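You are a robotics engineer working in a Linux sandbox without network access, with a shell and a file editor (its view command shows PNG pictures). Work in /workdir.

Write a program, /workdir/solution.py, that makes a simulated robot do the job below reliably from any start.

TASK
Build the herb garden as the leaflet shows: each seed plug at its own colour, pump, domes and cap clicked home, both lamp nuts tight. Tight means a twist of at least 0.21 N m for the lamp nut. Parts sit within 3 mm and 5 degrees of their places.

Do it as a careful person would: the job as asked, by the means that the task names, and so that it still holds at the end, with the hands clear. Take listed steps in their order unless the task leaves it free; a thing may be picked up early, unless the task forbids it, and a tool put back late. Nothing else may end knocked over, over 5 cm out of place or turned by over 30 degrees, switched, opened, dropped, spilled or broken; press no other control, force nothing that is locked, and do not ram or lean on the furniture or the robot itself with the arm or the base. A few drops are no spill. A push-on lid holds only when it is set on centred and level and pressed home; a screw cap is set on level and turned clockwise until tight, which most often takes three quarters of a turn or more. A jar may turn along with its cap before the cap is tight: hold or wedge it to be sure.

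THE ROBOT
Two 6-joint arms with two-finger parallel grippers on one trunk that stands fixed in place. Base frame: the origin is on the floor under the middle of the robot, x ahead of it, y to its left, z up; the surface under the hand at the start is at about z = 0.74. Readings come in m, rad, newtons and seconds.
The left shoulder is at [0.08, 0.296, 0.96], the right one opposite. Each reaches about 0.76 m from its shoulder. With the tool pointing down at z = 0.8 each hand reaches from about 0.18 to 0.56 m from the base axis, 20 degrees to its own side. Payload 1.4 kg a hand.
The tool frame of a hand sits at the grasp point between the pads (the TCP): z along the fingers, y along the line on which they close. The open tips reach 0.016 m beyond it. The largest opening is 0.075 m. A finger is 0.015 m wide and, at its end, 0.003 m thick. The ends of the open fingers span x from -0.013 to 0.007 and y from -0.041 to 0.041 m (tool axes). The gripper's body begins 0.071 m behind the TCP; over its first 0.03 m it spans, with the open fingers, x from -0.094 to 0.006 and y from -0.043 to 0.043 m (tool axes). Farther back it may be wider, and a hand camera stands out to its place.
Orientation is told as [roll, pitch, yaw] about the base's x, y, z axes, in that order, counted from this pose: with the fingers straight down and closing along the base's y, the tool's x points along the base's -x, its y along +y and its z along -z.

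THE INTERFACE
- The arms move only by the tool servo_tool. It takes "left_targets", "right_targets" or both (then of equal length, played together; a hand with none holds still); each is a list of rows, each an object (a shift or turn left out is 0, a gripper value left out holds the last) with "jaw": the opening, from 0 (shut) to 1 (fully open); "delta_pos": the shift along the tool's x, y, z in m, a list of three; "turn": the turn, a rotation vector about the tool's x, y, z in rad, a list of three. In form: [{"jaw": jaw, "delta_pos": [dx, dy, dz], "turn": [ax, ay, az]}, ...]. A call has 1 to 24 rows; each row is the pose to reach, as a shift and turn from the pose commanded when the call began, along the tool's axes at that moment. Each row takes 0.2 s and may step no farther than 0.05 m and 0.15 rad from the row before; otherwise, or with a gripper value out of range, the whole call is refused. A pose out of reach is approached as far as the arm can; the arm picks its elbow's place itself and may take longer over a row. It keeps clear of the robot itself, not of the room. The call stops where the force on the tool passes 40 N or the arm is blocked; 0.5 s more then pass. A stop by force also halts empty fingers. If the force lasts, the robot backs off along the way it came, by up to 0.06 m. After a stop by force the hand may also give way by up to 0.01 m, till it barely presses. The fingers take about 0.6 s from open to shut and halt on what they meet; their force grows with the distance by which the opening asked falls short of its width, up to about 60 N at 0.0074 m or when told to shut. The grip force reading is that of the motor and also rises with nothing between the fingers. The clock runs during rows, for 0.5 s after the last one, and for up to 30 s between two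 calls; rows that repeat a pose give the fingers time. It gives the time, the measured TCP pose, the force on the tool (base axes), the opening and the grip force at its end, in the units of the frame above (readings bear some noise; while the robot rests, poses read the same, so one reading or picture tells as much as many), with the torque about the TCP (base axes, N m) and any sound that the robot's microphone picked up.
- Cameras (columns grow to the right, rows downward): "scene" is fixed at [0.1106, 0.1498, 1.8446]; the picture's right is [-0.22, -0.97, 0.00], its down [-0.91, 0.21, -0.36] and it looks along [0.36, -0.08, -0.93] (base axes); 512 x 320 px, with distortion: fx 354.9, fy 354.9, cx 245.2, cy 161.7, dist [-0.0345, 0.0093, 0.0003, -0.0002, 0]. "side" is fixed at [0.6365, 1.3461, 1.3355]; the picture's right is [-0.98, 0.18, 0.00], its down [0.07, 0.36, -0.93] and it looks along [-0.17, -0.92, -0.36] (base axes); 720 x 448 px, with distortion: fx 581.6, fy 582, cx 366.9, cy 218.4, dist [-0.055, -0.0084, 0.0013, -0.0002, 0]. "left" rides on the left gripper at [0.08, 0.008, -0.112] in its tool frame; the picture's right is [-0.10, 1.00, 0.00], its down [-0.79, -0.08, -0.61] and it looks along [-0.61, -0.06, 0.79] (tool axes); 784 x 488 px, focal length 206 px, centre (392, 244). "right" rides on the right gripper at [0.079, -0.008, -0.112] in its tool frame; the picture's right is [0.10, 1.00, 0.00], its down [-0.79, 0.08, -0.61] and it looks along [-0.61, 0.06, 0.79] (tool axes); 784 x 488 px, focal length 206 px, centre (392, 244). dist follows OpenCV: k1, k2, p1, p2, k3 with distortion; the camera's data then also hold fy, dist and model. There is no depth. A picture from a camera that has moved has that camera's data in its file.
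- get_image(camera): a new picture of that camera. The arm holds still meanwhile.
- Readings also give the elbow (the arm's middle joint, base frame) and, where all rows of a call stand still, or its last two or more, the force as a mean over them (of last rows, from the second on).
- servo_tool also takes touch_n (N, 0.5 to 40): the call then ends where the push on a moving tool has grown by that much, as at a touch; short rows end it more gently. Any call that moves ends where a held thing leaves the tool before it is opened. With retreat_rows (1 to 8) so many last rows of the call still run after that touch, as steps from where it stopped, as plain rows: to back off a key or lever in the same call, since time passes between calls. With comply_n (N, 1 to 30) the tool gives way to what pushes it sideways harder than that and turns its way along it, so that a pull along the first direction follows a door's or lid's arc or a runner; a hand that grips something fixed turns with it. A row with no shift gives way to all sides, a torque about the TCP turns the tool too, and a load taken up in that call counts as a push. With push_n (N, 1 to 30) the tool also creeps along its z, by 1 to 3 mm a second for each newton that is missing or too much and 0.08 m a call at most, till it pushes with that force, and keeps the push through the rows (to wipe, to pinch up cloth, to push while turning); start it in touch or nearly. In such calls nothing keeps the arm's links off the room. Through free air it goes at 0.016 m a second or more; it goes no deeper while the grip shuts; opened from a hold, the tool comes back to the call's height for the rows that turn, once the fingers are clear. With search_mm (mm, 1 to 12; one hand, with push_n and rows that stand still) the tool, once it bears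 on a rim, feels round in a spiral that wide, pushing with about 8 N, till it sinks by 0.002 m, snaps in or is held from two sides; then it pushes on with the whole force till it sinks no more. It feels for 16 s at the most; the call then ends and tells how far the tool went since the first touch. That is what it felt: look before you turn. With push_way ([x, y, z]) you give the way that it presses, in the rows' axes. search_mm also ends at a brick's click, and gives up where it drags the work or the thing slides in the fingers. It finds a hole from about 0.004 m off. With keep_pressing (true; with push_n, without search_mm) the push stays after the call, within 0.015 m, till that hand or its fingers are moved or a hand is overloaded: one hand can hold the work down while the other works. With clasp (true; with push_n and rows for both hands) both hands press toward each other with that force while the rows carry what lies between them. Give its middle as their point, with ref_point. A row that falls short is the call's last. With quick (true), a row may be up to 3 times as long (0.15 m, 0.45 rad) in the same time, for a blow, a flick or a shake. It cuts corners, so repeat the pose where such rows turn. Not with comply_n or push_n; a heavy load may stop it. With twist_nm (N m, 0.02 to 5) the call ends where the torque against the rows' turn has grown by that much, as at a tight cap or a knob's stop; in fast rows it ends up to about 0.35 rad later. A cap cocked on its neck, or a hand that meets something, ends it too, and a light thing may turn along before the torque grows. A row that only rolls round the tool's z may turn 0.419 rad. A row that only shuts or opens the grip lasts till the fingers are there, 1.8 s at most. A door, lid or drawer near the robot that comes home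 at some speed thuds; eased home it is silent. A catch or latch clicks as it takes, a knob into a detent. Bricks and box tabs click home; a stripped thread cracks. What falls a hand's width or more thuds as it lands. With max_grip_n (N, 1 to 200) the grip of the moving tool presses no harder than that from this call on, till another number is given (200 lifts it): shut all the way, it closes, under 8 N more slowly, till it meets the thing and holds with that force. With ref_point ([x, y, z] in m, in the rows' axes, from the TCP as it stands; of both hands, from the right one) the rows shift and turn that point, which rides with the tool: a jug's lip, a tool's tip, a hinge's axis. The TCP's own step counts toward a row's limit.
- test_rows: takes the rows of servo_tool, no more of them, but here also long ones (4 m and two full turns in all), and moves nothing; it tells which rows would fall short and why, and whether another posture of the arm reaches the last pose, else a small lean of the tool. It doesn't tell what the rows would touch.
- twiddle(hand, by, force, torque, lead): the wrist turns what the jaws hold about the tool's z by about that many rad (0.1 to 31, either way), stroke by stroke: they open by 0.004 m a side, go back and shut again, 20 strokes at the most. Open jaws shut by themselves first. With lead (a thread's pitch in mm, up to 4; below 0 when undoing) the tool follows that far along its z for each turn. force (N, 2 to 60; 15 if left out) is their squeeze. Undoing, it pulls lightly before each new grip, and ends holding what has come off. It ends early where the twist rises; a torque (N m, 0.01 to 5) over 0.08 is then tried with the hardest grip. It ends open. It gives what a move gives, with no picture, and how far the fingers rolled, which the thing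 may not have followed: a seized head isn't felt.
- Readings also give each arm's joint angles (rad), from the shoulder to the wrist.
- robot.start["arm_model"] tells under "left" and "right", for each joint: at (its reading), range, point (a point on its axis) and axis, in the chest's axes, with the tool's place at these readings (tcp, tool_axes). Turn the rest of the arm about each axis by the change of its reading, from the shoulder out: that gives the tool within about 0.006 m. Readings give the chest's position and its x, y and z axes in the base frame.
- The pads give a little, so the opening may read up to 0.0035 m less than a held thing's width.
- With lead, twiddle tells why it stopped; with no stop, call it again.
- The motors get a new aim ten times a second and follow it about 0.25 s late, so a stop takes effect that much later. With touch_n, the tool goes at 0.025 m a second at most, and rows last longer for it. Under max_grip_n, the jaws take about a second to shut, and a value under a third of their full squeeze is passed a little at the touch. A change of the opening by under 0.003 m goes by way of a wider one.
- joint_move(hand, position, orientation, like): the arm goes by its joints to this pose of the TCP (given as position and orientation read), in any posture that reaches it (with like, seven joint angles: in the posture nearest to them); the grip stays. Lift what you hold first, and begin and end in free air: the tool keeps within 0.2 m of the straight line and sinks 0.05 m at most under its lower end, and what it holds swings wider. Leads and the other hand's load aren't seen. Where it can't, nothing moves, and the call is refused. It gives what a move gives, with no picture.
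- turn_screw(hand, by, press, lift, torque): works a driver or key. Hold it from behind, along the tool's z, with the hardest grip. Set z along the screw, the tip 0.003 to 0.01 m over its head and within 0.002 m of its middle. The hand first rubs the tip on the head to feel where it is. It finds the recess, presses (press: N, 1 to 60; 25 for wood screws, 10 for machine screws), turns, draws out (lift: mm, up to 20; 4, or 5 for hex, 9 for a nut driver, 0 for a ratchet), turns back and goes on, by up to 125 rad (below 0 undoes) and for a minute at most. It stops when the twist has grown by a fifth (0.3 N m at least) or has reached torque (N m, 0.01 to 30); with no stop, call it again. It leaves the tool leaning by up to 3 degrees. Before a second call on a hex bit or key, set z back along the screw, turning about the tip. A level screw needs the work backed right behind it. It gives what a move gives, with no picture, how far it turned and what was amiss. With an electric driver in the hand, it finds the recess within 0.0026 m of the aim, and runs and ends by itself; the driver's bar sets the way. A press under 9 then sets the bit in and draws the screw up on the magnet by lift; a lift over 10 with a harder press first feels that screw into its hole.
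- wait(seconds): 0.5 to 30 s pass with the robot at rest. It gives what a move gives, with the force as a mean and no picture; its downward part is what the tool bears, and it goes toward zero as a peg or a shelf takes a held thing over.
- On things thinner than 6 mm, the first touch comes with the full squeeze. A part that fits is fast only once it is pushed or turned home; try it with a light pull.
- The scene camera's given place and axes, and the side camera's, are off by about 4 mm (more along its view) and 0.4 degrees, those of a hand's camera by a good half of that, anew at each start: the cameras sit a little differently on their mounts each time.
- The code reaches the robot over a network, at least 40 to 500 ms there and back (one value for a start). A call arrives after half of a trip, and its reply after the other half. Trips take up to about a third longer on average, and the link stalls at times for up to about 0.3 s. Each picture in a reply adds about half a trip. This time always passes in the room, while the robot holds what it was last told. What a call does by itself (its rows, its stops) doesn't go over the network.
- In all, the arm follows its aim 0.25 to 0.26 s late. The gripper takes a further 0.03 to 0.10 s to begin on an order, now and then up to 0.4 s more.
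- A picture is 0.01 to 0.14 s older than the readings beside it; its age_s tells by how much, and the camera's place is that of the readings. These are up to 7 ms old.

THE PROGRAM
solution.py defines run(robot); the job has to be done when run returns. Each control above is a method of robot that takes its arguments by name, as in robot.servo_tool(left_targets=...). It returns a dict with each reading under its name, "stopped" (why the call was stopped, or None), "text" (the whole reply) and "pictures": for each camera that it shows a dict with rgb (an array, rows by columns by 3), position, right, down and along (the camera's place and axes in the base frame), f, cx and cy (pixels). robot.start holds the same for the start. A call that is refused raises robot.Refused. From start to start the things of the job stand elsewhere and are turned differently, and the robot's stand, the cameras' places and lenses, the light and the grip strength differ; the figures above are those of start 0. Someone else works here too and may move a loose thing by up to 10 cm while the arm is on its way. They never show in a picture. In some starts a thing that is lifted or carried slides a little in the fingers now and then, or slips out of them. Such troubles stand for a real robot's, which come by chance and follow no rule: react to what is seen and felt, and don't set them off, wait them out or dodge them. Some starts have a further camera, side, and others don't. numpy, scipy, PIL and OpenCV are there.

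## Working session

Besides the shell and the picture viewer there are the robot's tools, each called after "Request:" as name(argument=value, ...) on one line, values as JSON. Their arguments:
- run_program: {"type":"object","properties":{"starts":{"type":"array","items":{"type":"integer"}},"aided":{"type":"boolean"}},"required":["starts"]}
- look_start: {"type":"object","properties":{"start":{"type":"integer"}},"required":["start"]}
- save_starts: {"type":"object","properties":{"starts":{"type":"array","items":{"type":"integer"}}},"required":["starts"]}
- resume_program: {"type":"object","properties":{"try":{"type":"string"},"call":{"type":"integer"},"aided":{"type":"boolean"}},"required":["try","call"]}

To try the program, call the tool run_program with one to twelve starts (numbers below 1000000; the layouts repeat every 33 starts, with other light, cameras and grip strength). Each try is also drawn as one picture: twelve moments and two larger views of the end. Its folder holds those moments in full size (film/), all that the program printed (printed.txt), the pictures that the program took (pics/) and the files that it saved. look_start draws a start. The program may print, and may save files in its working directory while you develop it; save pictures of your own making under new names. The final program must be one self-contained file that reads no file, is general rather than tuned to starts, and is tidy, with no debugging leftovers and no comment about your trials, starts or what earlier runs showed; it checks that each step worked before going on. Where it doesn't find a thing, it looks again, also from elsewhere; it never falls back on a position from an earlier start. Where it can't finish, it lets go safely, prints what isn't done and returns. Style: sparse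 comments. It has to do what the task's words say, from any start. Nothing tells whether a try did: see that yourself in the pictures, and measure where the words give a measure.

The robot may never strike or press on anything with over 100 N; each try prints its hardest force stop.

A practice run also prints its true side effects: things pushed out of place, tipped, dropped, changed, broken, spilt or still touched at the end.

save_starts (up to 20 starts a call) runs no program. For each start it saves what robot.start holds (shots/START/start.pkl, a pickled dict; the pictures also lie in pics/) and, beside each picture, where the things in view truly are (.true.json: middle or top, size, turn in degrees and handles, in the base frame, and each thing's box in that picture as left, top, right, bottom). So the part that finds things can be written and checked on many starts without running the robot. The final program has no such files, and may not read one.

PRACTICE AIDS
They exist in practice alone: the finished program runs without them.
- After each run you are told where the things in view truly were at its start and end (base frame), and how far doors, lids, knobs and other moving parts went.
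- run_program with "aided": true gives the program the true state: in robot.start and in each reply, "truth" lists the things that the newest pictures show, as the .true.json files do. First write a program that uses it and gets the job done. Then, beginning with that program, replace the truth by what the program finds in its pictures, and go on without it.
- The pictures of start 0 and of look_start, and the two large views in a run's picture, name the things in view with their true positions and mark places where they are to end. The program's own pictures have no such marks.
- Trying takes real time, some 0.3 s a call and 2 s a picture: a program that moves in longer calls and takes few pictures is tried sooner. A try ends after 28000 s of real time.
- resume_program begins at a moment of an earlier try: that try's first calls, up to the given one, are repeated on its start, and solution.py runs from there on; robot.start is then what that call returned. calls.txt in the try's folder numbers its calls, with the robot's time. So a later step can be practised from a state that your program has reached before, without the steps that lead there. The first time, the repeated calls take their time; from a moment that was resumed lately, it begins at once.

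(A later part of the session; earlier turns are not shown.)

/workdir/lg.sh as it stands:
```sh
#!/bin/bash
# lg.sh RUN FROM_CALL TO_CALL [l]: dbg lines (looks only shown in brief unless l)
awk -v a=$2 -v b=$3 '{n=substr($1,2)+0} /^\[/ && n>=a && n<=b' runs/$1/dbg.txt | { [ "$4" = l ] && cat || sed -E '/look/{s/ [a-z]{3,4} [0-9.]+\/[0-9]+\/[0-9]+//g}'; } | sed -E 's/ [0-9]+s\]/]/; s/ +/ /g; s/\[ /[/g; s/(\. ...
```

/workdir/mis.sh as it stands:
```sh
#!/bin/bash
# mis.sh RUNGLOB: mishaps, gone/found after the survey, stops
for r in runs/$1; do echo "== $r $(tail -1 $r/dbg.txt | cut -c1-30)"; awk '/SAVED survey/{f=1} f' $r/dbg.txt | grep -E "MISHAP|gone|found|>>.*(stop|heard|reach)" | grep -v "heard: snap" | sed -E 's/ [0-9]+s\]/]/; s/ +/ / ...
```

Request:
run_program(starts=[320,321,323,324,326,327,328,329,330,334,340,350])

```text
start 320: the program ran to its end; ended at 1404 s after 772 calls; force stops 0; side effects: none; picture: runs/040_start320/film.png
truly, at the start (base frame, m): garden tank middle [0.527, -0.023, 0.775], turned -88.0 degrees; pod deck middle [0.441, 0.303, 0.751], turned -171.0 degrees; pod basket middle [0.492, 0.495, 0.764], turned 57.0 degrees; basil seed plug middle [0.389, -0.189, 0.77], turned 176.0 degrees; pod basket middle [0.395, 0.452, 0.764], turned 87.0 degrees; thyme seed plug middle [0.461, -0.27, 0.776], turned -93.0 degrees; pod basket middle [0.634, 0.425, 0.764], turned 142.0 degrees; dill seed plug middle [0.683, -0.215, 0.77], turned -53.0 degrees; pod basket middle [0.637, 0.155, 0.764], turned 141.0 degrees; chive seed plug middle [0.341, -0.263, 0.776], turned -93.0 degrees; lamp bar middle [0.304, -0.029, 0.748], turned -92.0 degrees; lamp post middle [0.526, -0.433, 0.835], turned -95.0 degrees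; lamp post middle [0.609, -0.44, 0.835], turned -95.0 degrees; water pump middle [0.391, 0.142, 0.758], turned 153.0 degrees; pod dome middle [0.434, -0.432, 0.758], turned 4.0 degrees; pod dome middle [0.385, -0.344, 0.758], turned -87.0 degrees
truly, at the end (base frame, m): garden tank middle [0.428, 0.003, 0.775], turned -90.0 degrees; pod deck middle [0.427, 0.003, 0.813], turned -90.0 degrees; pod basket middle [0.426, -0.115, 0.795], turned -13.0 degrees; basil seed plug middle [0.428, 0.121, 0.805], turned -139.0 degrees; pod basket middle [0.426, 0.06, 0.795], turned 28.0 degrees; thyme seed plug middle [0.426, 0.06, 0.805], turned -53.0 degrees; pod basket middle [0.426, -0.056, 0.795], turned 96.0 degrees; dill seed plug middle [0.426, -0.056, 0.805], turned -24.0 degrees; pod basket middle [0.427, 0.121, 0.795], turned 124.0 degrees; chive seed plug middle [0.426, -0.115, 0.805], turned -82.0 degrees; lamp bar middle [0.427, 0.003, 0.938], turned -90.0 degrees; lamp post middle [0.427, 0.169, 0.867], turned -2.0 degrees; lamp post middle [0.428, -0.163, 0.867], turned -93.0 degrees; water pump middle [0.428, 0.003, 0.766], turned -90.0 degrees; pod dome middle [0.426, -0.115, 0.829], turned 115.0 degrees; pod dome middle [0.427, 0.121, 0.829], turned 8.0 degrees

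start 321: the program ran to its end; ended at 1678 s after 892 calls; force stops 0; side effects: none; picture: runs/040_start321/film.png
truly, at the start (base frame, m): garden tank middle [0.593, 0.089, 0.775], turned -92.0 degrees; pod deck middle [0.488, 0.353, 0.751], turned 4.0 degrees; pod basket middle [0.317, 0.475, 0.764], turned -99.0 degrees; basil seed plug middle [0.454, -0.092, 0.77], turned 151.0 degrees; pod basket middle [0.551, 0.508, 0.764], turned -44.0 degrees; thyme seed plug middle [0.507, -0.141, 0.77], turned 167.0 degrees; pod basket middle [0.448, 0.469, 0.764], turned 131.0 degrees; dill seed plug middle [0.695, -0.196, 0.77], turned 84.0 degrees; pod basket middle [0.452, 0.578, 0.764], turned -39.0 degrees; chive seed plug middle [0.397, -0.173, 0.776], turned -92.0 degrees; lamp bar middle [0.337, 0.06, 0.748], turned 87.0 degrees; lamp post middle [0.528, -0.358, 0.835], turned -104.0 degrees; lamp post middle [0.609, -0.379, 0.835], turned -104.0 degrees; water pump middle [0.433, 0.215, 0.758], turned -126.0 degrees; pod dome middle [0.384, -0.323, 0.758], turned -169.0 degrees; pod dome middle [0.457, -0.253, 0.758], turned -84.0 degrees
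truly, at the end (base frame, m): garden tank middle [0.458, 0.046, 0.775], turned -92.0 degrees; pod deck middle [0.458, 0.046, 0.813], turned -92.0 degrees; pod basket middle [0.459, 0.105, 0.795], turned -165.0 degrees; basil seed plug middle [0.461, 0.165, 0.805], turned -154.0 degrees; pod basket middle [0.455, -0.012, 0.795], turned -105.0 degrees; thyme seed plug middle [0.458, 0.105, 0.805], turned -135.0 degrees; pod basket middle [0.461, 0.164, 0.795], turned 54.0 degrees; dill seed plug middle [0.456, -0.012, 0.805], turned 117.0 degrees; pod basket middle [0.453, -0.072, 0.795], turned -102.0 degrees; chive seed plug middle [0.453, -0.073, 0.805], turned -87.0 degrees; lamp bar middle [0.46, 0.047, 0.938], turned 87.0 degrees; lamp post middle [0.465, 0.212, 0.867], turned -5.0 degrees; lamp post middle [0.452, -0.12, 0.867], turned -96.0 degrees; water pump middle [0.458, 0.046, 0.766], turned -92.0 degrees; pod dome middle [0.455, -0.012, 0.829], turned -142.0 degrees; pod dome middle [0.461, 0.164, 0.829], turned 13.0 degrees

start 323: the program ran to its end; ended at 1606 s after 828 calls; force stops 0; side effects: none; picture: runs/040_start323/film.png
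truly, at the start (base frame, m): garden tank middle [0.526, -0.044, 0.775], turned -90.0 degrees; pod deck middle [0.494, 0.32, 0.751], turned 1.0 degrees; pod basket middle [0.352, 0.507, 0.764], turned -54.0 degrees; basil seed plug middle [0.406, -0.294, 0.776], turned -91.0 degrees; pod basket middle [0.495, 0.194, 0.764], turned -91.0 degrees; thyme seed plug middle [0.466, -0.296, 0.776], turned -91.0 degrees; pod basket middle [0.635, 0.139, 0.764], turned -85.0 degrees; dill seed plug middle [0.628, -0.26, 0.77], turned 176.0 degrees; pod basket middle [0.591, 0.498, 0.764], turned 73.0 degrees; chive seed plug middle [0.407, -0.211, 0.77], turned -16.0 degrees; lamp bar middle [0.285, -0.035, 0.748], turned -90.0 degrees; lamp post middle [0.496, -0.453, 0.835], turned -95.0 degrees; lamp post middle [0.58, -0.46, 0.835], turned -95.0 degrees; water pump middle [0.382, 0.196, 0.758], turned -116.0 degrees; pod dome middle [0.397, -0.425, 0.758], turned 45.0 degrees; pod dome middle [0.472, -0.383, 0.758], turned -71.0 degrees
truly, at the end (base frame, m): garden tank middle [0.421, -0.006, 0.775], turned -90.0 degrees; pod deck middle [0.42, -0.006, 0.813], turned -90.0 degrees; pod basket middle [0.418, -0.065, 0.795], turned -124.0 degrees; basil seed plug middle [0.419, 0.112, 0.805], turned -43.0 degrees; pod basket middle [0.419, 0.112, 0.795], turned -123.0 degrees; thyme seed plug middle [0.419, 0.05, 0.805], turned -54.0 degrees; pod basket middle [0.419, 0.051, 0.795], turned -112.0 degrees; dill seed plug middle [0.418, -0.065, 0.805], turned -156.0 degrees; pod basket middle [0.419, -0.124, 0.795], turned 15.0 degrees; chive seed plug middle [0.42, -0.125, 0.805], turned -16.0 degrees; lamp bar middle [0.419, -0.006, 0.938], turned -90.0 degrees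; lamp post middle [0.42, 0.159, 0.868], turned -2.0 degrees; lamp post middle [0.42, -0.172, 0.868], turned -93.0 degrees; water pump middle [0.421, -0.006, 0.766], turned -90.0 degrees; pod dome middle [0.418, -0.065, 0.829], turned 135.0 degrees; pod dome middle [0.419, 0.112, 0.829], turned 46.0 degrees

start 324: the program ran to its end; ended at 1484 s after 931 calls; force stops 0; side effects: none; picture: runs/040_start324/film.png
truly, at the start (base frame, m): garden tank middle [0.635, -0.08, 0.775], turned 86.0 degrees; pod deck middle [0.546, 0.243, 0.751], turned 3.0 degrees; pod basket middle [0.388, 0.375, 0.764], turned -113.0 degrees; basil seed plug middle [0.427, -0.171, 0.77], turned -63.0 degrees; pod basket middle [0.465, 0.124, 0.764], turned 1.0 degrees; thyme seed plug middle [0.53, -0.325, 0.776], turned -90.0 degrees; pod basket middle [0.313, 0.376, 0.764], turned 105.0 degrees; dill seed plug middle [0.649, -0.323, 0.776], turned 73.0 degrees; pod basket middle [0.526, 0.415, 0.764], turned 25.0 degrees; chive seed plug middle [0.41, -0.222, 0.77], turned -35.0 degrees; lamp bar middle [0.34, -0.099, 0.748], turned -90.0 degrees; lamp post middle [0.503, -0.51, 0.835], turned -83.0 degrees; lamp post middle [0.586, -0.5, 0.835], turned -83.0 degrees; water pump middle [0.456, 0.028, 0.758], turned -126.0 degrees; pod dome middle [0.422, -0.463, 0.758], turned 88.0 degrees; pod dome middle [0.375, -0.393, 0.758], turned -179.0 degrees
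truly, at the end (base frame, m): garden tank middle [0.461, -0.016, 0.775], turned 90.0 degrees; pod deck middle [0.46, -0.017, 0.813], turned 90.0 degrees; pod basket middle [0.46, -0.074, 0.795], turned -173.0 degrees; basil seed plug middle [0.459, -0.135, 0.805], turned -71.0 degrees; pod basket middle [0.46, -0.135, 0.795], turned -15.0 degrees; thyme seed plug middle [0.459, -0.074, 0.805], turned -50.0 degrees; pod basket middle [0.459, 0.041, 0.795], turned 66.0 degrees; dill seed plug middle [0.459, 0.04, 0.805], turned 112.0 degrees; pod basket middle [0.459, 0.101, 0.795], turned -25.0 degrees; chive seed plug middle [0.459, 0.1, 0.805], turned -25.0 degrees; lamp bar middle [0.462, -0.016, 0.938], turned -90.0 degrees; lamp post middle [0.463, -0.182, 0.867], turned -92.0 degrees; lamp post middle [0.46, 0.149, 0.867], turned -2.0 degrees; water pump middle [0.461, -0.016, 0.766], turned -89.0 degrees; pod dome middle [0.459, 0.101, 0.829], turned -144.0 degrees; pod dome middle [0.46, -0.135, 0.829], turned -159.0 degrees

start 326: the program ran to its end; ended at 1108 s after 716 calls; force stops 0; side effects: none; picture: runs/040_start326/film.png
truly, at the start (base frame, m): garden tank middle [0.513, 0.014, 0.775], turned -91.0 degrees; pod deck middle [0.508, 0.351, 0.751], turned -21.0 degrees; pod basket middle [0.298, 0.534, 0.764], turned -165.0 degrees; basil seed plug middle [0.42, -0.225, 0.776], turned -90.0 degrees; pod basket middle [0.466, 0.563, 0.764], turned 65.0 degrees; thyme seed plug middle [0.48, -0.225, 0.776], turned -90.0 degrees; pod basket middle [0.592, 0.542, 0.764], turned 140.0 degrees; dill seed plug middle [0.54, -0.225, 0.776], turned -90.0 degrees; pod basket middle [0.632, 0.068, 0.764], turned -152.0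 degrees; chive seed plug middle [0.26, -0.251, 0.77], turned -29.0 degrees; lamp bar middle [0.287, 0.044, 0.748], turned -91.0 degrees; lamp post middle [0.535, -0.423, 0.835], turned -64.0 degrees; lamp post middle [0.611, -0.385, 0.835], turned -64.0 degrees; water pump middle [0.36, 0.182, 0.758], turned -107.0 degrees; pod dome middle [0.306, -0.343, 0.758], turned -85.0 degrees; pod dome middle [0.375, -0.305, 0.758], turned 54.0 degrees
truly, at the end (base frame, m): garden tank middle [0.42, 0.002, 0.775], turned -90.0 degrees; pod deck middle [0.419, 0.001, 0.813], turned -90.0 degrees; pod basket middle [0.418, 0.058, 0.795], turned 100.0 degrees; basil seed plug middle [0.417, 0.118, 0.805], turned -49.0 degrees; pod basket middle [0.418, -0.057, 0.795], turned -14.0 degrees; thyme seed plug middle [0.418, 0.059, 0.805], turned -50.0 degrees; pod basket middle [0.419, -0.118, 0.795], turned 69.0 degrees; dill seed plug middle [0.418, -0.056, 0.805], turned -71.0 degrees; pod basket middle [0.418, 0.118, 0.795], turned -148.0 degrees; chive seed plug middle [0.419, -0.117, 0.805], turned -20.0 degrees; lamp bar middle [0.419, 0.002, 0.938], turned -90.0 degrees; lamp post middle [0.421, -0.164, 0.867], turned -92.0 degrees; lamp post middle [0.419, 0.168, 0.867], turned -3.0 degrees; water pump middle [0.42, 0.002, 0.766], turned -90.0 degrees; pod dome middle [0.419, -0.118, 0.829], turned -55.0 degrees; pod dome middle [0.418, 0.118, 0.829], turned 164.0 degrees

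start 327: the program ran to its end; ended at 1478 s after 860 calls; force stops 0; side effects: none; picture: runs/040_start327/film.png
truly, at the start (base frame, m): garden tank middle [0.506, 0.0, 0.775], turned -91.0 degrees; pod deck middle [0.46, 0.259, 0.751], turned 2.0 degrees; pod basket middle [0.528, 0.511, 0.764], turned -69.0 degrees; basil seed plug middle [0.443, -0.234, 0.77], turned -28.0 degrees; pod basket middle [0.639, 0.051, 0.764], turned -50.0 degrees; thyme seed plug middle [0.495, -0.277, 0.776], turned -91.0 degrees; pod basket middle [0.341, 0.36, 0.764], turned 156.0 degrees; dill seed plug middle [0.555, -0.277, 0.776], turned -91.0 degrees; pod basket middle [0.633, 0.384, 0.764], turned -10.0 degrees; chive seed plug middle [0.265, -0.277, 0.77], turned -69.0 degrees; lamp bar middle [0.305, -0.002, 0.748], turned -88.0 degrees; lamp post middle [0.509, -0.461, 0.835], turned -75.0 degrees; lamp post middle [0.59, -0.439, 0.835], turned -75.0 degrees; water pump middle [0.377, 0.144, 0.758], turned -176.0 degrees; pod dome middle [0.4, -0.489, 0.758], turned 18.0 degrees; pod dome middle [0.316, -0.344, 0.758], turned 76.0 degrees
truly, at the end (base frame, m): garden tank middle [0.437, 0.004, 0.775], turned -90.0 degrees; pod deck middle [0.436, 0.003, 0.813], turned -90.0 degrees; pod basket middle [0.435, -0.116, 0.795], turned -150.0 degrees; basil seed plug middle [0.436, 0.12, 0.805], turned -3.0 degrees; pod basket middle [0.435, 0.121, 0.795], turned -52.0 degrees; thyme seed plug middle [0.435, 0.061, 0.805], turned -40.0 degrees; pod basket middle [0.435, 0.06, 0.795], turned 101.0 degrees; dill seed plug middle [0.436, -0.056, 0.805], turned -61.0 degrees; pod basket middle [0.436, -0.056, 0.795], turned -69.0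 degrees; chive seed plug middle [0.435, -0.116, 0.805], turned -51.0 degrees; lamp bar middle [0.437, 0.003, 0.938], turned -90.0 degrees; lamp post middle [0.437, -0.162, 0.867], turned -92.0 degrees; lamp post middle [0.437, 0.17, 0.867], turned -2.0 degrees; water pump middle [0.437, 0.004, 0.766], turned -90.0 degrees; pod dome middle [0.435, -0.116, 0.829], turned 118.0 degrees; pod dome middle [0.435, 0.121, 0.829], turned 176.0 degrees

start 328: the program ran to its end; ended at 1198 s after 762 calls; force stops 0; side effects: none; picture: runs/040_start328/film.png
truly, at the start (base frame, m): garden tank middle [0.555, -0.053, 0.775], turned 95.0 degrees; pod deck middle [0.452, 0.217, 0.751], turned -2.0 degrees; pod basket middle [0.359, 0.33, 0.764], turned 128.0 degrees; basil seed plug middle [0.365, -0.247, 0.77], turned -73.0 degrees; pod basket middle [0.462, 0.415, 0.764], turned -77.0 degrees; thyme seed plug middle [0.497, -0.365, 0.77], turned 76.0 degrees; pod basket middle [0.288, 0.315, 0.764], turned -3.0 degrees; dill seed plug middle [0.54, -0.325, 0.776], turned -90.0 degrees; pod basket middle [0.6, 0.422, 0.764], turned -117.0 degrees; chive seed plug middle [0.259, -0.412, 0.77], turned -157.0 degrees; lamp bar middle [0.289, -0.07, 0.748], turned -90.0 degrees; lamp post middle [0.442, -0.508, 0.835], turned -81.0 degrees; lamp post middle [0.525, -0.496, 0.835], turned -81.0 degrees; water pump middle [0.367, 0.105, 0.758], turned -150.0 degrees; pod dome middle [0.342, -0.489, 0.758], turned 90.0 degrees; pod dome middle [0.374, -0.405, 0.758], turned -94.0 degrees
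truly, at the end (base frame, m): garden tank middle [0.424, -0.039, 0.775], turned 93.0 degrees; pod deck middle [0.424, -0.04, 0.813], turned 93.0 degrees; pod basket middle [0.429, -0.158, 0.795], turned 76.0 degrees; basil seed plug middle [0.428, -0.157, 0.805], turned -70.0 degrees; pod basket middle [0.42, 0.018, 0.795], turned -116.0 degrees; thyme seed plug middle [0.424, -0.099, 0.805], turned 109.0 degrees; pod basket middle [0.426, -0.098, 0.795], turned -8.0 degrees; dill seed plug middle [0.419, 0.018, 0.805], turned -26.0 degrees; pod basket middle [0.417, 0.078, 0.795], turned -178.0 degrees; chive seed plug middle [0.416, 0.077, 0.805], turned -26.0 degrees; lamp bar middle [0.425, -0.039, 0.938], turned -87.0 degrees; lamp post middle [0.432, -0.204, 0.868], turned -91.0 degrees; lamp post middle [0.416, 0.127, 0.867], turned 0.0 degrees; water pump middle [0.424, -0.039, 0.766], turned -87.0 degrees; pod dome middle [0.417, 0.078, 0.829], turned -168.0 degrees; pod dome middle [0.429, -0.158, 0.829], turned -60.0 degrees

start 329: the program ran to its end; ended at 1574 s after 856 calls; force stops 0; side effects: none; picture: runs/040_start329/film.png
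truly, at the start (base frame, m): garden tank middle [0.518, 0.057, 0.775], turned -90.0 degrees; pod deck middle [0.447, 0.382, 0.751], turned -4.0 degrees; pod basket middle [0.313, 0.525, 0.764], turned 71.0 degrees; basil seed plug middle [0.373, -0.165, 0.77], turned -133.0 degrees; pod basket middle [0.431, 0.526, 0.764], turned 174.0 degrees; thyme seed plug middle [0.646, -0.071, 0.77], turned 93.0 degrees; pod basket middle [0.636, 0.196, 0.764], turned 107.0 degrees; dill seed plug middle [0.592, -0.23, 0.776], turned 164.0 degrees; pod basket middle [0.641, 0.406, 0.764], turned -144.0 degrees; chive seed plug middle [0.307, -0.226, 0.776], turned 66.0 degrees; lamp bar middle [0.293, 0.013, 0.748], turned -93.0 degrees; lamp post middle [0.407, -0.398, 0.835], turned -108.0 degrees; lamp post middle [0.487, -0.424, 0.835], turned -108.0 degrees; water pump middle [0.386, 0.197, 0.758], turned -78.0 degrees; pod dome middle [0.311, -0.301, 0.758], turned -79.0 degrees; pod dome middle [0.4, -0.3, 0.758], turned -122.0 degrees
truly, at the end (base frame, m): garden tank middle [0.426, 0.002, 0.775], turned -90.0 degrees; pod deck middle [0.425, 0.002, 0.813], turned -90.0 degrees; pod basket middle [0.424, -0.116, 0.795], turned -42.0 degrees; basil seed plug middle [0.424, 0.12, 0.805], turned -83.0 degrees; pod basket middle [0.424, -0.057, 0.795], turned 99.0 degrees; thyme seed plug middle [0.424, 0.059, 0.805], turned 95.0 degrees; pod basket middle [0.424, 0.12, 0.795], turned 96.0 degrees; dill seed plug middle [0.424, -0.056, 0.805], turned -168.0 degrees; pod basket middle [0.424, 0.059, 0.795], turned 171.0 degrees; chive seed plug middle [0.424, -0.116, 0.805], turned 67.0 degrees; lamp bar middle [0.425, 0.002, 0.938], turned -90.0 degrees; lamp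 post middle [0.426, 0.168, 0.867], turned -3.0 degrees; lamp post middle [0.425, -0.164, 0.867], turned -92.0 degrees; water pump middle [0.426, 0.002, 0.766], turned -90.0 degrees; pod dome middle [0.424, -0.057, 0.829], turned -29.0 degrees; pod dome middle [0.424, 0.12, 0.829], turned -32.0 degrees

start 330: the program ran to its end; ended at 1469 s after 813 calls; force stops 1, the hardest at 40 N; side effects: none; picture: runs/040_start330/film.png
truly, at the start (base frame, m): garden tank middle [0.56, 0.069, 0.775], turned -77.0 degrees; pod deck middle [0.442, 0.366, 0.751], turned 3.0 degrees; pod basket middle [0.606, 0.493, 0.764], turned 143.0 degrees; basil seed plug middle [0.423, -0.076, 0.77], turned 12.0 degrees; pod basket middle [0.477, 0.553, 0.764], turned 85.0 degrees; thyme seed plug middle [0.496, -0.166, 0.776], turned -90.0 degrees; pod basket middle [0.729, 0.317, 0.764], turned -17.0 degrees; dill seed plug middle [0.664, -0.163, 0.751], turned 77.0 degrees; pod basket middle [0.349, 0.539, 0.764], turned 40.0 degrees; chive seed plug middle [0.376, -0.167, 0.776], turned -90.0 degrees; lamp bar middle [0.316, 0.063, 0.748], turned -94.0 degrees; lamp post middle [0.571, -0.322, 0.835], turned -117.0 degrees; lamp post middle [0.646, -0.36, 0.835], turned -117.0 degrees; water pump middle [0.391, 0.247, 0.758], turned 167.0 degrees; pod dome middle [0.324, -0.245, 0.758], turned 64.0 degrees; pod dome middle [0.408, -0.262, 0.758], turned -93.0 degrees
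truly, at the end (base frame, m): garden tank middle [0.431, 0.054, 0.775], turned -94.0 degrees; pod deck middle [0.43, 0.054, 0.813], turned -94.0 degrees; pod basket middle [0.433, 0.112, 0.795], turned 100.0 degrees; basil seed plug middle [0.438, 0.171, 0.805], turned 71.0 degrees; pod basket middle [0.421, -0.064, 0.795], turned 16.0 degrees; thyme seed plug middle [0.434, 0.113, 0.805], turned -53.0 degrees; pod basket middle [0.437, 0.171, 0.795], turned -54.0 degrees; dill seed plug middle [0.425, -0.004, 0.805], turned 52.0 degrees; pod basket middle [0.425, -0.004, 0.795], turned -44.0 degrees; chive seed plug middle [0.421, -0.065, 0.805], turned -75.0 degrees; lamp bar middle [0.432, 0.054, 0.938], turned -94.0 degrees; lamp post middle [0.443, 0.219, 0.867], turned -5.0 degrees; lamp post middle [0.419, -0.111, 0.867], turned -97.0 degrees; water pump middle [0.431, 0.054, 0.766], turned -94.0 degrees; pod dome middle [0.433, 0.112, 0.829], turned 179.0 degrees; pod dome middle [0.425, -0.004, 0.829], turned -66.0 degrees

start 334: the program ran to its end; ended at 1218 s after 779 calls; force stops 0; side effects: none; picture: runs/040_start334/film.png
truly, at the start (base frame, m): garden tank middle [0.55, -0.076, 0.775], turned -97.0 degrees; pod deck middle [0.453, 0.197, 0.751], turned -177.0 degrees; pod basket middle [0.297, 0.434, 0.764], turned 41.0 degrees; basil seed plug middle [0.402, -0.341, 0.776], turned -89.0 degrees; pod basket middle [0.432, 0.299, 0.764], turned 73.0 degrees; thyme seed plug middle [0.462, -0.34, 0.776], turned -89.0 degrees; pod basket middle [0.435, 0.41, 0.764], turned 28.0 degrees; dill seed plug middle [0.671, -0.337, 0.77], turned 117.0 degrees; pod basket middle [0.751, 0.292, 0.764], turned -14.0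 degrees; chive seed plug middle [0.342, -0.342, 0.776], turned -89.0 degrees; lamp bar middle [0.305, -0.095, 0.748], turned -90.0 degrees; lamp post middle [0.491, -0.514, 0.835], turned -84.0 degrees; lamp post middle [0.575, -0.504, 0.835], turned -84.0 degrees; water pump middle [0.403, 0.016, 0.758], turned -96.0 degrees; pod dome middle [0.339, -0.557, 0.758], turned 165.0 degrees; pod dome middle [0.409, -0.408, 0.758], turned -90.0 degrees
truly, at the end (base frame, m): garden tank middle [0.426, -0.059, 0.775], turned -90.0 degrees; pod deck middle [0.425, -0.06, 0.813], turned -90.0 degrees; pod basket middle [0.425, -0.179, 0.795], turned -86.0 degrees; basil seed plug middle [0.424, 0.056, 0.805], turned -29.0 degrees; pod basket middle [0.424, 0.057, 0.795], turned 24.0 degrees; thyme seed plug middle [0.425, -0.004, 0.805], turned -50.0 degrees; pod basket middle [0.425, -0.003, 0.795], turned -31.0 degrees; dill seed plug middle [0.425, -0.119, 0.805], turned 147.0 degrees; pod basket middle [0.425, -0.118, 0.795], turned -66.0 degrees; chive seed plug middle [0.425, -0.179, 0.805], turned -68.0 degrees; lamp bar middle [0.427, -0.06, 0.938], turned -90.0 degrees; lamp post middle [0.426, 0.106, 0.867], turned -1.0 degrees; lamp post middle [0.427, -0.225, 0.867], turned -92.0 degrees; water pump middle [0.426, -0.059, 0.766], turned 90.0 degrees; pod dome middle [0.425, -0.179, 0.829], turned -95.0 degrees; pod dome middle [0.424, 0.057, 0.829], turned -20.0 degrees

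start 340: the program ran to its end; ended at 1443 s after 936 calls; force stops 0; side effects: none; picture: runs/040_start340/film.png
truly, at the start (base frame, m): garden tank middle [0.547, 0.045, 0.775], turned -86.0 degrees; pod deck middle [0.52, 0.337, 0.751], turned -8.0 degrees; pod basket middle [0.578, 0.532, 0.764], turned -51.0 degrees; basil seed plug middle [0.478, -0.178, 0.77], turned 129.0 degrees; pod basket middle [0.38, 0.51, 0.764], turned -70.0 degrees; thyme seed plug middle [0.545, -0.231, 0.776], turned -88.0 degrees; pod basket middle [0.498, 0.464, 0.764], turned 171.0 degrees; dill seed plug middle [0.674, -0.088, 0.77], turned 8.0 degrees; pod basket middle [0.734, 0.425, 0.764], turned -160.0 degrees; chive seed plug middle [0.379, -0.24, 0.776], turned 63.0 degrees; lamp bar middle [0.358, 0.02, 0.748], turned 90.0 degrees; lamp post middle [0.431, -0.413, 0.835], turned -97.0 degrees; lamp post middle [0.514, -0.424, 0.835], turned -97.0 degrees; water pump middle [0.429, 0.163, 0.758], turned -67.0 degrees; pod dome middle [0.405, -0.331, 0.758], turned -105.0 degrees; pod dome middle [0.489, -0.34, 0.758], turned 84.0 degrees
truly, at the end (base frame, m): garden tank middle [0.483, -0.008, 0.775], turned -90.0 degrees; pod deck middle [0.482, -0.008, 0.813], turned -90.0 degrees; pod basket middle [0.482, -0.125, 0.795], turned -124.0 degrees; basil seed plug middle [0.482, 0.111, 0.805], turned 159.0 degrees; pod basket middle [0.481, -0.065, 0.795], turned -154.0 degrees; thyme seed plug middle [0.481, 0.052, 0.805], turned -51.0 degrees; pod basket middle [0.482, 0.111, 0.795], turned 110.0 degrees; dill seed plug middle [0.481, -0.065, 0.805], turned -20.0 degrees; pod basket middle [0.481, 0.051, 0.795], turned 151.0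 degrees; chive seed plug middle [0.481, -0.125, 0.805], turned 64.0 degrees; lamp bar middle [0.482, -0.008, 0.938], turned 90.0 degrees; lamp post middle [0.482, 0.158, 0.868], turned -2.0 degrees; lamp post middle [0.483, -0.173, 0.868], turned -92.0 degrees; water pump middle [0.483, -0.008, 0.766], turned -90.0 degrees; pod dome middle [0.482, -0.125, 0.829], turned -54.0 degrees; pod dome middle [0.481, -0.065, 0.829], turned 104.0 degrees

start 350: the program ran to its end; ended at 1417 s after 723 calls; force stops 0; side effects: none; picture: runs/040_start350/film.png
truly, at the start (base frame, m): garden tank middle [0.535, 0.004, 0.775], turned 89.0 degrees; pod deck middle [0.5, 0.281, 0.751], turned 6.0 degrees; pod basket middle [0.256, 0.542, 0.764], turned 5.0 degrees; basil seed plug middle [0.338, -0.235, 0.776], turned -88.0 degrees; pod basket middle [0.439, 0.439, 0.764], turned -105.0 degrees; thyme seed plug middle [0.366, -0.044, 0.77], turned -52.0 degrees; pod basket middle [0.464, 0.518, 0.764], turned 163.0 degrees; dill seed plug middle [0.602, -0.238, 0.77], turned -18.0 degrees; pod basket middle [0.257, 0.325, 0.764], turned 38.0 degrees; chive seed plug middle [0.265, -0.201, 0.77], turned 18.0 degrees; lamp bar middle [0.251, 0.033, 0.748], turned -91.0 degrees; lamp post middle [0.45, -0.399, 0.835], turned -122.0 degrees; lamp post middle [0.522, -0.443, 0.835], turned -122.0 degrees; water pump middle [0.348, 0.136, 0.758], turned 25.0 degrees; pod dome middle [0.333, -0.426, 0.758], turned 160.0 degrees; pod dome middle [0.346, -0.35, 0.758], turned 56.0 degrees
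truly, at the end (base frame, m): garden tank middle [0.397, -0.003, 0.775], turned 91.0 degrees; pod deck middle [0.396, -0.003, 0.813], turned 91.0 degrees; pod basket middle [0.394, 0.116, 0.795], turned -89.0 degrees; basil seed plug middle [0.395, -0.121, 0.805], turned -78.0 degrees; pod basket middle [0.396, -0.061, 0.795], turned -155.0 degrees; thyme seed plug middle [0.397, -0.061, 0.805], turned -66.0 degrees; pod basket middle [0.395, 0.054, 0.795], turned 103.0 degrees; dill seed plug middle [0.394, 0.054, 0.805], turned 22.0 degrees; pod basket middle [0.396, -0.121, 0.795], turned -89.0 degrees; chive seed plug middle [0.394, 0.117, 0.805], turned 66.0 degrees; lamp bar middle [0.397, -0.002, 0.938], turned -90.0 degrees; lamp post middle [0.398, -0.169, 0.868], turned -93.0 degrees; lamp post middle [0.395, 0.164, 0.868], turned -1.0 degrees; water pump middle [0.397, -0.003, 0.766], turned -89.0 degrees; pod dome middle [0.394, 0.116, 0.829], turned -13.0 degrees; pod dome middle [0.396, -0.061, 0.829], turned 128.0 degrees
```

```bash
cd /workdir && mkdir -p bak/040 && cp -r src bak/040/ && ./mis.sh "040_*"; cat runs/040_*/printed.txt | head -30
```

```text
== runs/040_start320 [772 1404s] cpu 61.132444258
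[336] MISHAP in hand the dome does not go all the way down
[356] MISHAP in hand the dome does not go all the way down
[747] >> stopped in row 13 (left hand): the torque grew by the amount asked; the commanded pose is now the mea
[758] >> stopped in row 16 (right hand): the torque grew by the amount asked; the commanded pose is now the me
== runs/040_start321 [892 1678s] cpu 69.000487259
[210] MISHAP basil basket the deck is not where it should be
[861] >> stopped in row 16 (right hand): the torque grew by the amount asked; the commanded pose is now the me
[880] >> stopped in row 4 (left hand): the torque grew by the amount asked; the commanded pose is now the meas
== runs/040_start323 [828 1606s] cpu 62.495515234
[185] gone cap
[185] found cap [0.452 0.507 0.739] 0.74 0
[399] MISHAP in hand the dome does not go all the way down
[804] >> stopped in row 10 (left hand): the torque grew by the amount asked; the commanded pose is now the mea
[814] >> stopped in row 3 (right hand): the torque grew by the amount asked; the commanded pose is now the mea
== runs/040_start324 [931 1484s] cpu 102.430101007
[44] MISHAP tank within reach the tank is not to be found
[68] found tank [ 0.635 -0.085 0.74 ] 0.70 1
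[120] >> stopped in row 8 (left hand): the held thing left the tool; the commanded pose is now the measured on
[122] MISHAP in hand a move was stopped
[123] MISHAP tank within reach a move was stopped
[148] found pump [0.356 0.019 0.756] 0.50 0
[908] >> stopped in row 11 (right hand): the torque grew by the amount asked; the commanded pose is now the me
[918] >> stopped in row 16 (left hand): the torque grew by the amount asked; the commanded pose is now the mea
== runs/040_start326 [716 1108s] cpu 57.286662021
[668] >> stopped in row 14 (left hand): the torque grew by the amount asked; the commanded pose is now the mea
[686] >> stopped in row 11 (right hand): the torque grew by the amount asked; the commanded pose is now the me
[695] >> stopped in row 3 (right hand): the torque grew by the amount asked; the commanded pose is now the mea
[704] >> stopped in row 4 (right hand): the torque grew by the amount asked; the commanded pose is now the mea
== runs/040_start327 [860 1477s] cpu 60.872570057
[381] MISHAP in hand the dome does not go all the way down
[821] >> stopped in row 13 (right hand): the torque grew by the amount asked; the commanded pose is now the me
[848] >> stopped in row 7 (left hand): the torque grew by the amount asked; the commanded pose is now the meas
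== runs/040_start328 [762 1198s] cpu 62.346688291
[246] MISHAP in hand the basil met something on its way down
[738] >> stopped in row 22 (right hand): the torque grew by the amount asked; the commanded pose is now the me
[749] >> stopped in row 12 (left hand): the torque grew by the amount asked; the commanded pose is now the mea
== runs/040_start329 [856 1574s] cpu 62.468989976
[588] MISHAP lamp bar a pose is out of reach
[613] found bar [0.306 0.005 0.739] 0.73 2
[833] >> stopped in row 8 (left hand): the torque grew by the amount asked; the commanded pose is now the meas
[843] >> stopped in row 15 (right hand): the torque grew by the amount asked; the commanded pose is now the me
== runs/040_start330 [813 1468s] cpu 68.492228408
[573] >> stopped in row 4 (left hand): the force on the tool passed its limit at 40 N (the readings are from a
[575] MISHAP lamp bar a move was stopped
[790] >> stopped in row 14 (right hand): the torque grew by the amount asked; the commanded pose is now the me
[800] >> stopped in row 18 (left hand): the torque grew by the amount asked; the commanded pose is now the mea
== runs/040_start334 [779 1218s] cpu 60.705638858
[754] >> stopped in row 22 (right hand): the torque grew by the amount asked; the commanded pose is now the me
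[764] >> stopped in row 11 (left hand): the torque grew by the amount asked; the commanded pose is now the mea
== runs/040_start340 [936 1443s] cpu 72.709420523
[178] MISHAP dill basket the basket is not where it was seen
[202] gone basket
[202] found basket [0.399 0.437 0.741] 0.54 0
[381] MISHAP basil dome the dome did not click home
[405] gone dome
[579] MISHAP in hand the post met something on its way down
[589] MISHAP in hand the post met something on its way down
[913] >> stopped in row 18 (right hand): the torque grew by the amount asked; the commanded pose is now the me
[923] >> stopped in row 5 (left hand): the torque grew by the amount asked; the commanded pose is now the meas
== runs/040_start350 [723 1417s] cpu 59.76837866
[700] >> stopped in row 11 (right hand): the torque grew by the amount asked; the commanded pose is now the me
[710] >> stopped in row 9 (left hand): the torque grew by the amount asked; the commanded pose is now the meas
```

View /workdir/runs/040_start330/film.png

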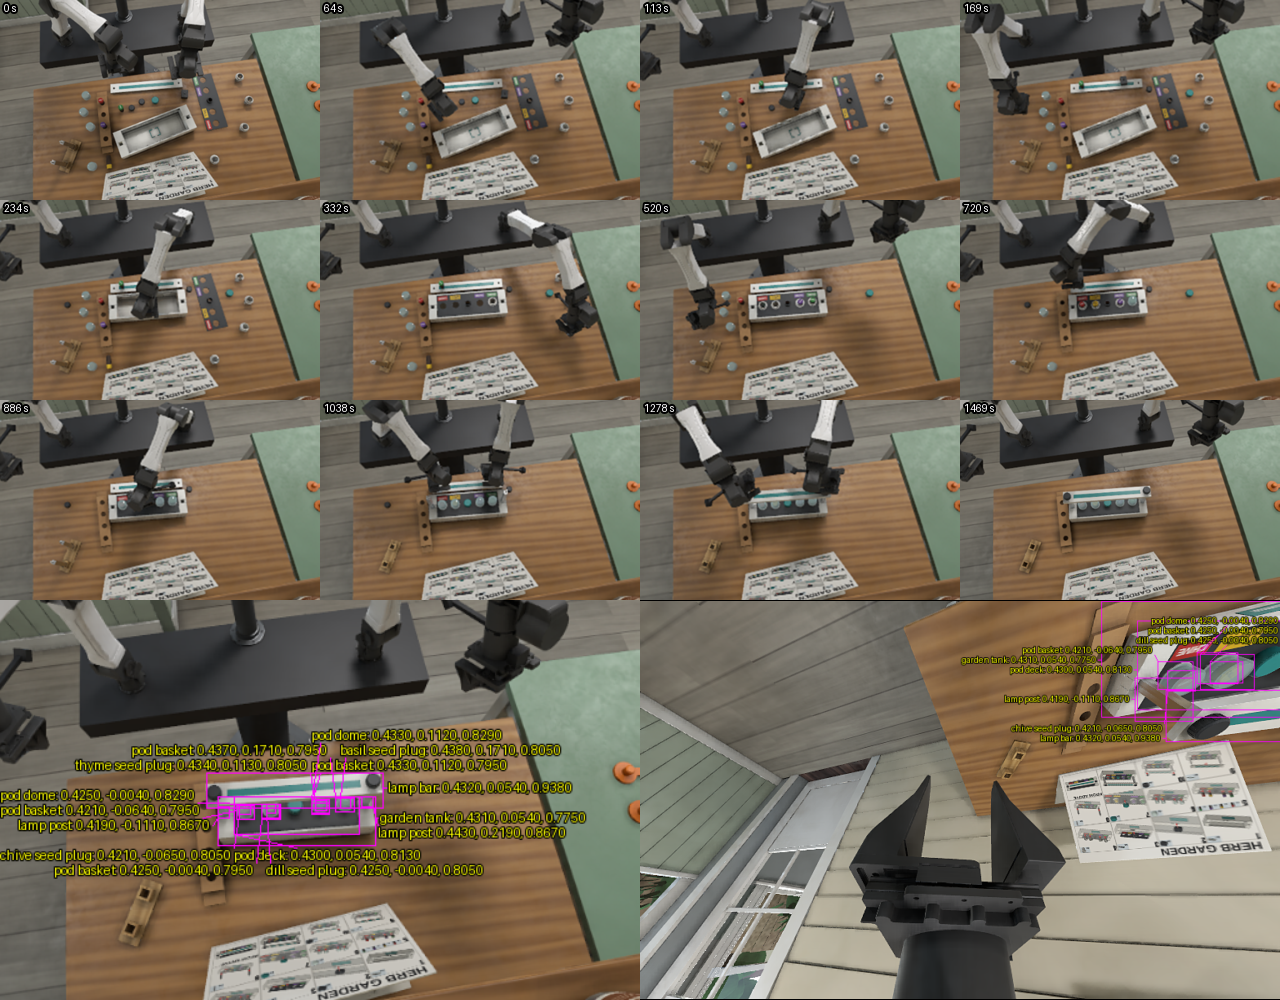

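```bash
cd /workdir && ./lg.sh 040_start340 362 430 | cut -c1-200; for r in runs/040_*; do echo $r $(grep -c snap $r/dbg.txt) $(grep -c "pop" $r/dbg.txt); done
```

```text
[362] line up [1.70 -0.90] turn 0.00 tilt [0.38 -0.38] height 2.8
[363] line up [0.56 -0.21] turn 0.00 tilt [0.22 -0.62] height 2.8
[364] sought dome 0.79 0.84 [-3.35 -0.27 -0.02 -0.70 1.47 0. ]
[364] look l BASKET 0.99/6/0 DOME 0.78/72/2
[364] line up seen [-4.27 3.79] turn 0.00 tilt [-3.18 -2.50] height -0.2
[365] line up [-2.96 4.57] turn 0.00 tilt [-3.18 -2.56] height 2.3
[366] line up [2.80 -1.55] turn 0.00 tilt [-1.86 -1.74] height 4.6
[367] line up [0.53 -1.82] turn 0.00 tilt [-2.08 -2.09] height 5.0
[368] line up [-0.56 2.34] turn 0.00 tilt [-2.77 -2.40] height 5.0
[369] line up [-1.45 0.36 ] turn 0.00 tilt [-2.24 -2.64] height 5.1
[370] line up [-0.17 -1.69] turn 0.00 tilt [-2.05 -2.27] height 5.0
[371] line up [1.75 0.21] turn 0.00 tilt [-2.60 -1.81] height 5.0
[372] line up [-1.44 1.04 ] turn 0.00 tilt [-2.8 -2.46] height 5.1
[373] line up [-1.49 1.18] turn 0.00 tilt [-2.81 -2.48] height 5.1
[374] line up [1.50 -0.38] turn 0.00 tilt [-2.51 -1.85 ] height 5.0
[375] look l BASKET 0.97/8/0 DOME 0.71/69/7
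[375] line up seen [0.46 0.66 ] turn 0.00 tilt [-3.16 -2.19] height 4.0
[376] sunk 3.7
[377] pressed 16 [-1.95 -1.53 -5.87 0.48 -0.73 0.57] False
[378] pressed 24 [2.17 -1.06 -0.69 0.67 0.30 0.17 ] False
[378] down [-2.85 -0.12 0.39]
[378] in seat [-1.36 -2.30 0.41] [-0.05 0.72]
[381] sought dome 0.55 0.92 [-3.59 -6.62 0.94 -13.52 9.28 -4.63]
[381] look l BASKET 0.00/0/0 DOME 0.92/95/0
[381] in seat [2.60 2.28 -0.69] [-14.77 -8.37 ]
[381] MISHAP basil dome the dome did not click home
[405] sought bar 0.55 0.93 [7.75 -3.73 -4.78 -8.10 -1.37 0.31]
[405] gone dome
[405] in its seat? 0.69
[405] TOUR missing []
[412] reconsidered dome was 0.68 [('0.71', [0.0, 0.0, 1.0]), ('0.68', [-0.0, 0.1, 1.0]), ('0.65', [-0.0, 0.1, 1.0]), ('0.49', [0.0, -0.0, -1.0]), ('0.39', [0.6, -0.8, 0.0
[412] in seat [1.14 -1.99 -1.15] [-3.14 1.36]
[412] pick dome left lean 10 cost 1.0 [0.47 0.11 0.81]
[414] look l DOME 0.80/93/11
[415] approach [0.68 -0.04 -1.66]
[416] gripped dome [-1.19] spare 23
[418] look l DOME 0.84/83/4
[418] in hand [-1.47 -0.11 0.23 1.44 0.42 -0.43]
[420] look l BASKET 0.94/44/0 DOME 0.93/89/1
[421] approach [0.61 0.75 -2.31]
[421] line up [3.29 -0.38] turn -0.00 tilt [0.74 0.43] height 9.3
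[422] line up [-1.44 -0.53] turn -0.00 tilt [0.13 -0.34] height 9.7
[423] sunk 7.1
[424] approach [2.17 0.09 3.48]
[425] look l BASKET 0.99/4/0 DOME 0.77/91/10
[425] line up seen [4.42 -0.50] turn 0.00 tilt [1.38 1.29] height 4.2
[426] line up [1.35 -0.10] turn 0.00 tilt [1.14 0.56] height 3.2
[427] line up [-0.13 -0.31] turn 0.00 tilt [0.98 0.31] height 3.2
[428] look l BASKET 0.99/9/0 DOME 0.83/91/8
[428] line up seen [-1.13 -0.32] turn 0.00 tilt [0.87 0.02] height 2.9
[429] line up [2.81 0.90] turn 0.00 tilt [1.16 0.71 ] height 3.0
[430] line up [1.68 -1.23] turn 0.00 tilt [1.43 0.23] height 3.7
runs/040_start320 6 0
runs/040_start321 6 0
runs/040_start323 6 0
runs/040_start324 6 0
runs/040_start326 6 0
runs/040_start327 6 0
runs/040_start328 6 0
runs/040_start329 6 0
runs/040_start330 6 0
runs/040_start334 6 0
runs/040_start340 6 0
runs/040_start350 6 0
```

```bash
cd /workdir && ./lg.sh 040_start320 322 365 | cut -c1-160 | grep -v "line up \["; echo; ./lg.sh 040_start327 368 392 | cut -c1-160| grep -v "line up \["; echo; ./lg.sh 040_start323 385 410 | cut -c1-160| grep -v "line up \["
```

```text
[322] sunk 2.3
[323] sunk 2.0
[325] look l BASKET 0.94/11/1 DOME 0.82/77/1
[325] line up seen [-0.06 -0.41] turn 0.00 tilt [-1.74 -0.99] height 5.8
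[326] sunk 2.3
[327] sunk 2.2
[329] look l BASKET 0.96/6/1 DOME 0.73/71/8
[329] line up seen [-2.20 0.78] turn 0.00 tilt [-2.53 -2.06] height 0.3
[333] look l BASKET 0.85/6/0 DOME 0.67/72/5
[333] line up seen [-0.51 -0.73] turn 0.00 tilt [-2.44 -2.37] height 1.5
[334] sunk 3.2
[335] pressed 16 [-2.18 0.14 -6.79 0.35 -0.79 0.33] False
[336] pressed 24 [-1.12 0.11 -5.78 0.13 -0.54 0.01] False
[336] down [0.86 -0.52 5.91]
[336] in seat [0.81 -0.14 5.91] [-0.51 0.22]
[336] MISHAP in hand the dome does not go all the way down
[339] look l DOME 0.75/72/2
[341] sought dome 0.55 0.90 [4.76 4.08 4.5 2.56 -4.61 -0.00]
[341] look l BASKET 0.83/35/2 DOME 0.90/79/0
[342] approach [1.05 0.49 4.59]
[343] approach [-0.79 2.74 -2.03]
[344] sunk 7.0
[345] approach [0.96 0.24 4.12]
[346] approach [0.71 1.47 0.45]
[347] sought dome 0.55 0.79 [-3.59 -2.61 -2.55 -1.79 3.19 0.00]
[347] look l BASKET 1.00/7/0 DOME 0.73/72/0
[347] line up seen [-0.89 2.71] turn -0.00 tilt [-2.68 -1.11 ] height 3.8
[349] sought dome 0.55 0.73 [-2.10 -2.61 -2.06 -2.75 1.10 -0.02 ]
[349] look l BASKET 0.97/8/0 DOME 0.76/68/0
[349] line up seen [-4.32 0.76] turn 0.00 tilt [-1.22 -4.94] height 1.7
[353] look l BASKET 0.96/7/1 DOME 0.70/67/3
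[353] line up seen [0.30 0.27] turn 0.00 tilt [-1.99 -4.19] height 4.1
[354] sunk 3.3
[355] pressed 16 [-1.10 -0.91 -6.80 -0.24 -0.56 0.31 ] False
[356] pressed 24 [-1.44 -0.98 -6.61 -0.23 -0.56 0.32] False
[356] down [0.98 -1.53 6.70]
[356] in seat [1.26 -1.14 6.7 ] [-0.60 -0.11]
[356] MISHAP in hand the dome does not go all the way down
[359] look l DOME 0.67/68/0
[361] sought dome 0.55 0.90 [3.80 4.33 4.32 4.02 -2.08 0.02]
[361] look l BASKET 0.88/29/0 DOME 0.82/79/1
[362] approach [-0.17 -0.51 3.05]
[363] sunk 10.2
[364] approach [0.22 -1.88 3.63]
[365] look l BASKET 0.99/5/0 DOME 0.67/76/15
[365] line up seen [2.73 -3.57] turn -0.00 tilt [0.84 0.93] height 4.4

[369] look l BASKET 0.99/8/0 DOME 0.76/74/19
[369] line up seen [-0.32 0.91] turn 0.00 tilt [-1.34 -2.71] height 1.9
[370] sunk 2.2
[371] sunk 2.2
[373] look l BASKET 0.99/9/0 DOME 0.79/74/9
[373] line up seen [-3.82 2.73 ] turn 0.00 tilt [-2.22 -3.71] height 2.8
[378] look l BASKET 0.94/5/0 DOME 0.64/75/3
[378] line up seen [0.14 -0.20] turn 0.00 tilt [-1.59 -2.77] height 2.4
[379] sunk 3.3
[380] pressed 16 [-0.37 -0.75 -6.15 0.39 -0.28 0.17] False
[381] pressed 24 [-0.63 -0.91 -6.11 0.38 0.06 0.11] False
[381] down [-0.53 -1.16 6.11]
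[381] in seat [-0.24 -1.08 6.12] [0.13 0.35]
[381] MISHAP in hand the dome does not go all the way down
[384] look l DOME 0.75/75/2
[386] look l BASKET 0.89/41/0 DOME 0.94/79/2
[387] approach [-0.61 1.41 0.21]
[388] sunk 8.0
[389] approach [-0.67 1.12 2.56]
[390] look l BASKET 0.99/10/0 DOME 0.77/83/2
[390] line up seen [-0.56 0.46] turn 0.00 tilt [0.13 -0.68] height 4.2
[391] sunk 8.1
[392] >> heard: snap
[392] pressed 16 [-0.12 -1.20 0.82 -0.01 0.62 0.44] True
[392] down [-0.43 -1.07 -0.81 ]

[390] look l BASKET 0.98/12/2 DOME 0.79/82/4
[390] line up seen [-1.39 -1.60] turn -0.00 tilt [-1.30 -3.22] height 5.2
[394] look l BASKET 0.96/12/2 DOME 0.82/80/3
[394] line up seen [-1.22 -0.71 ] turn -0.00 tilt [-1.50 -3.14] height 5.0
[396] look l BASKET 0.97/9/2 DOME 0.80/76/7
[396] line up seen [0.42 0.77] turn 0.00 tilt [-1.86 -2.61] height 4.8
[397] sunk 3.9
[398] pressed 16 [1.05 0.34 -5.53 0.45 0.13 0.03] False
[399] pressed 24 [1.80 0.02 -4.59 0.33 0.20 -0.10] False
[399] down [-2.83 0.25 4.10]
[399] in seat [-2.45 -0.97 4.20] [0.07 0.4 ]
[399] MISHAP in hand the dome does not go all the way down
[402] look l DOME 0.81/90/1
[404] look l BASKET 0.86/44/2 DOME 0.94/88/2
[405] approach [1.30 0.15 -1.86]
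[407] sunk 3.3
[408] approach [2.64 -0.92 2.66]
[409] look l BASKET 0.98/6/0 DOME 0.69/89/0
[409] line up seen [3.47 -1.51] turn -0.00 tilt [-0.57 -1.80] height 4.6
```

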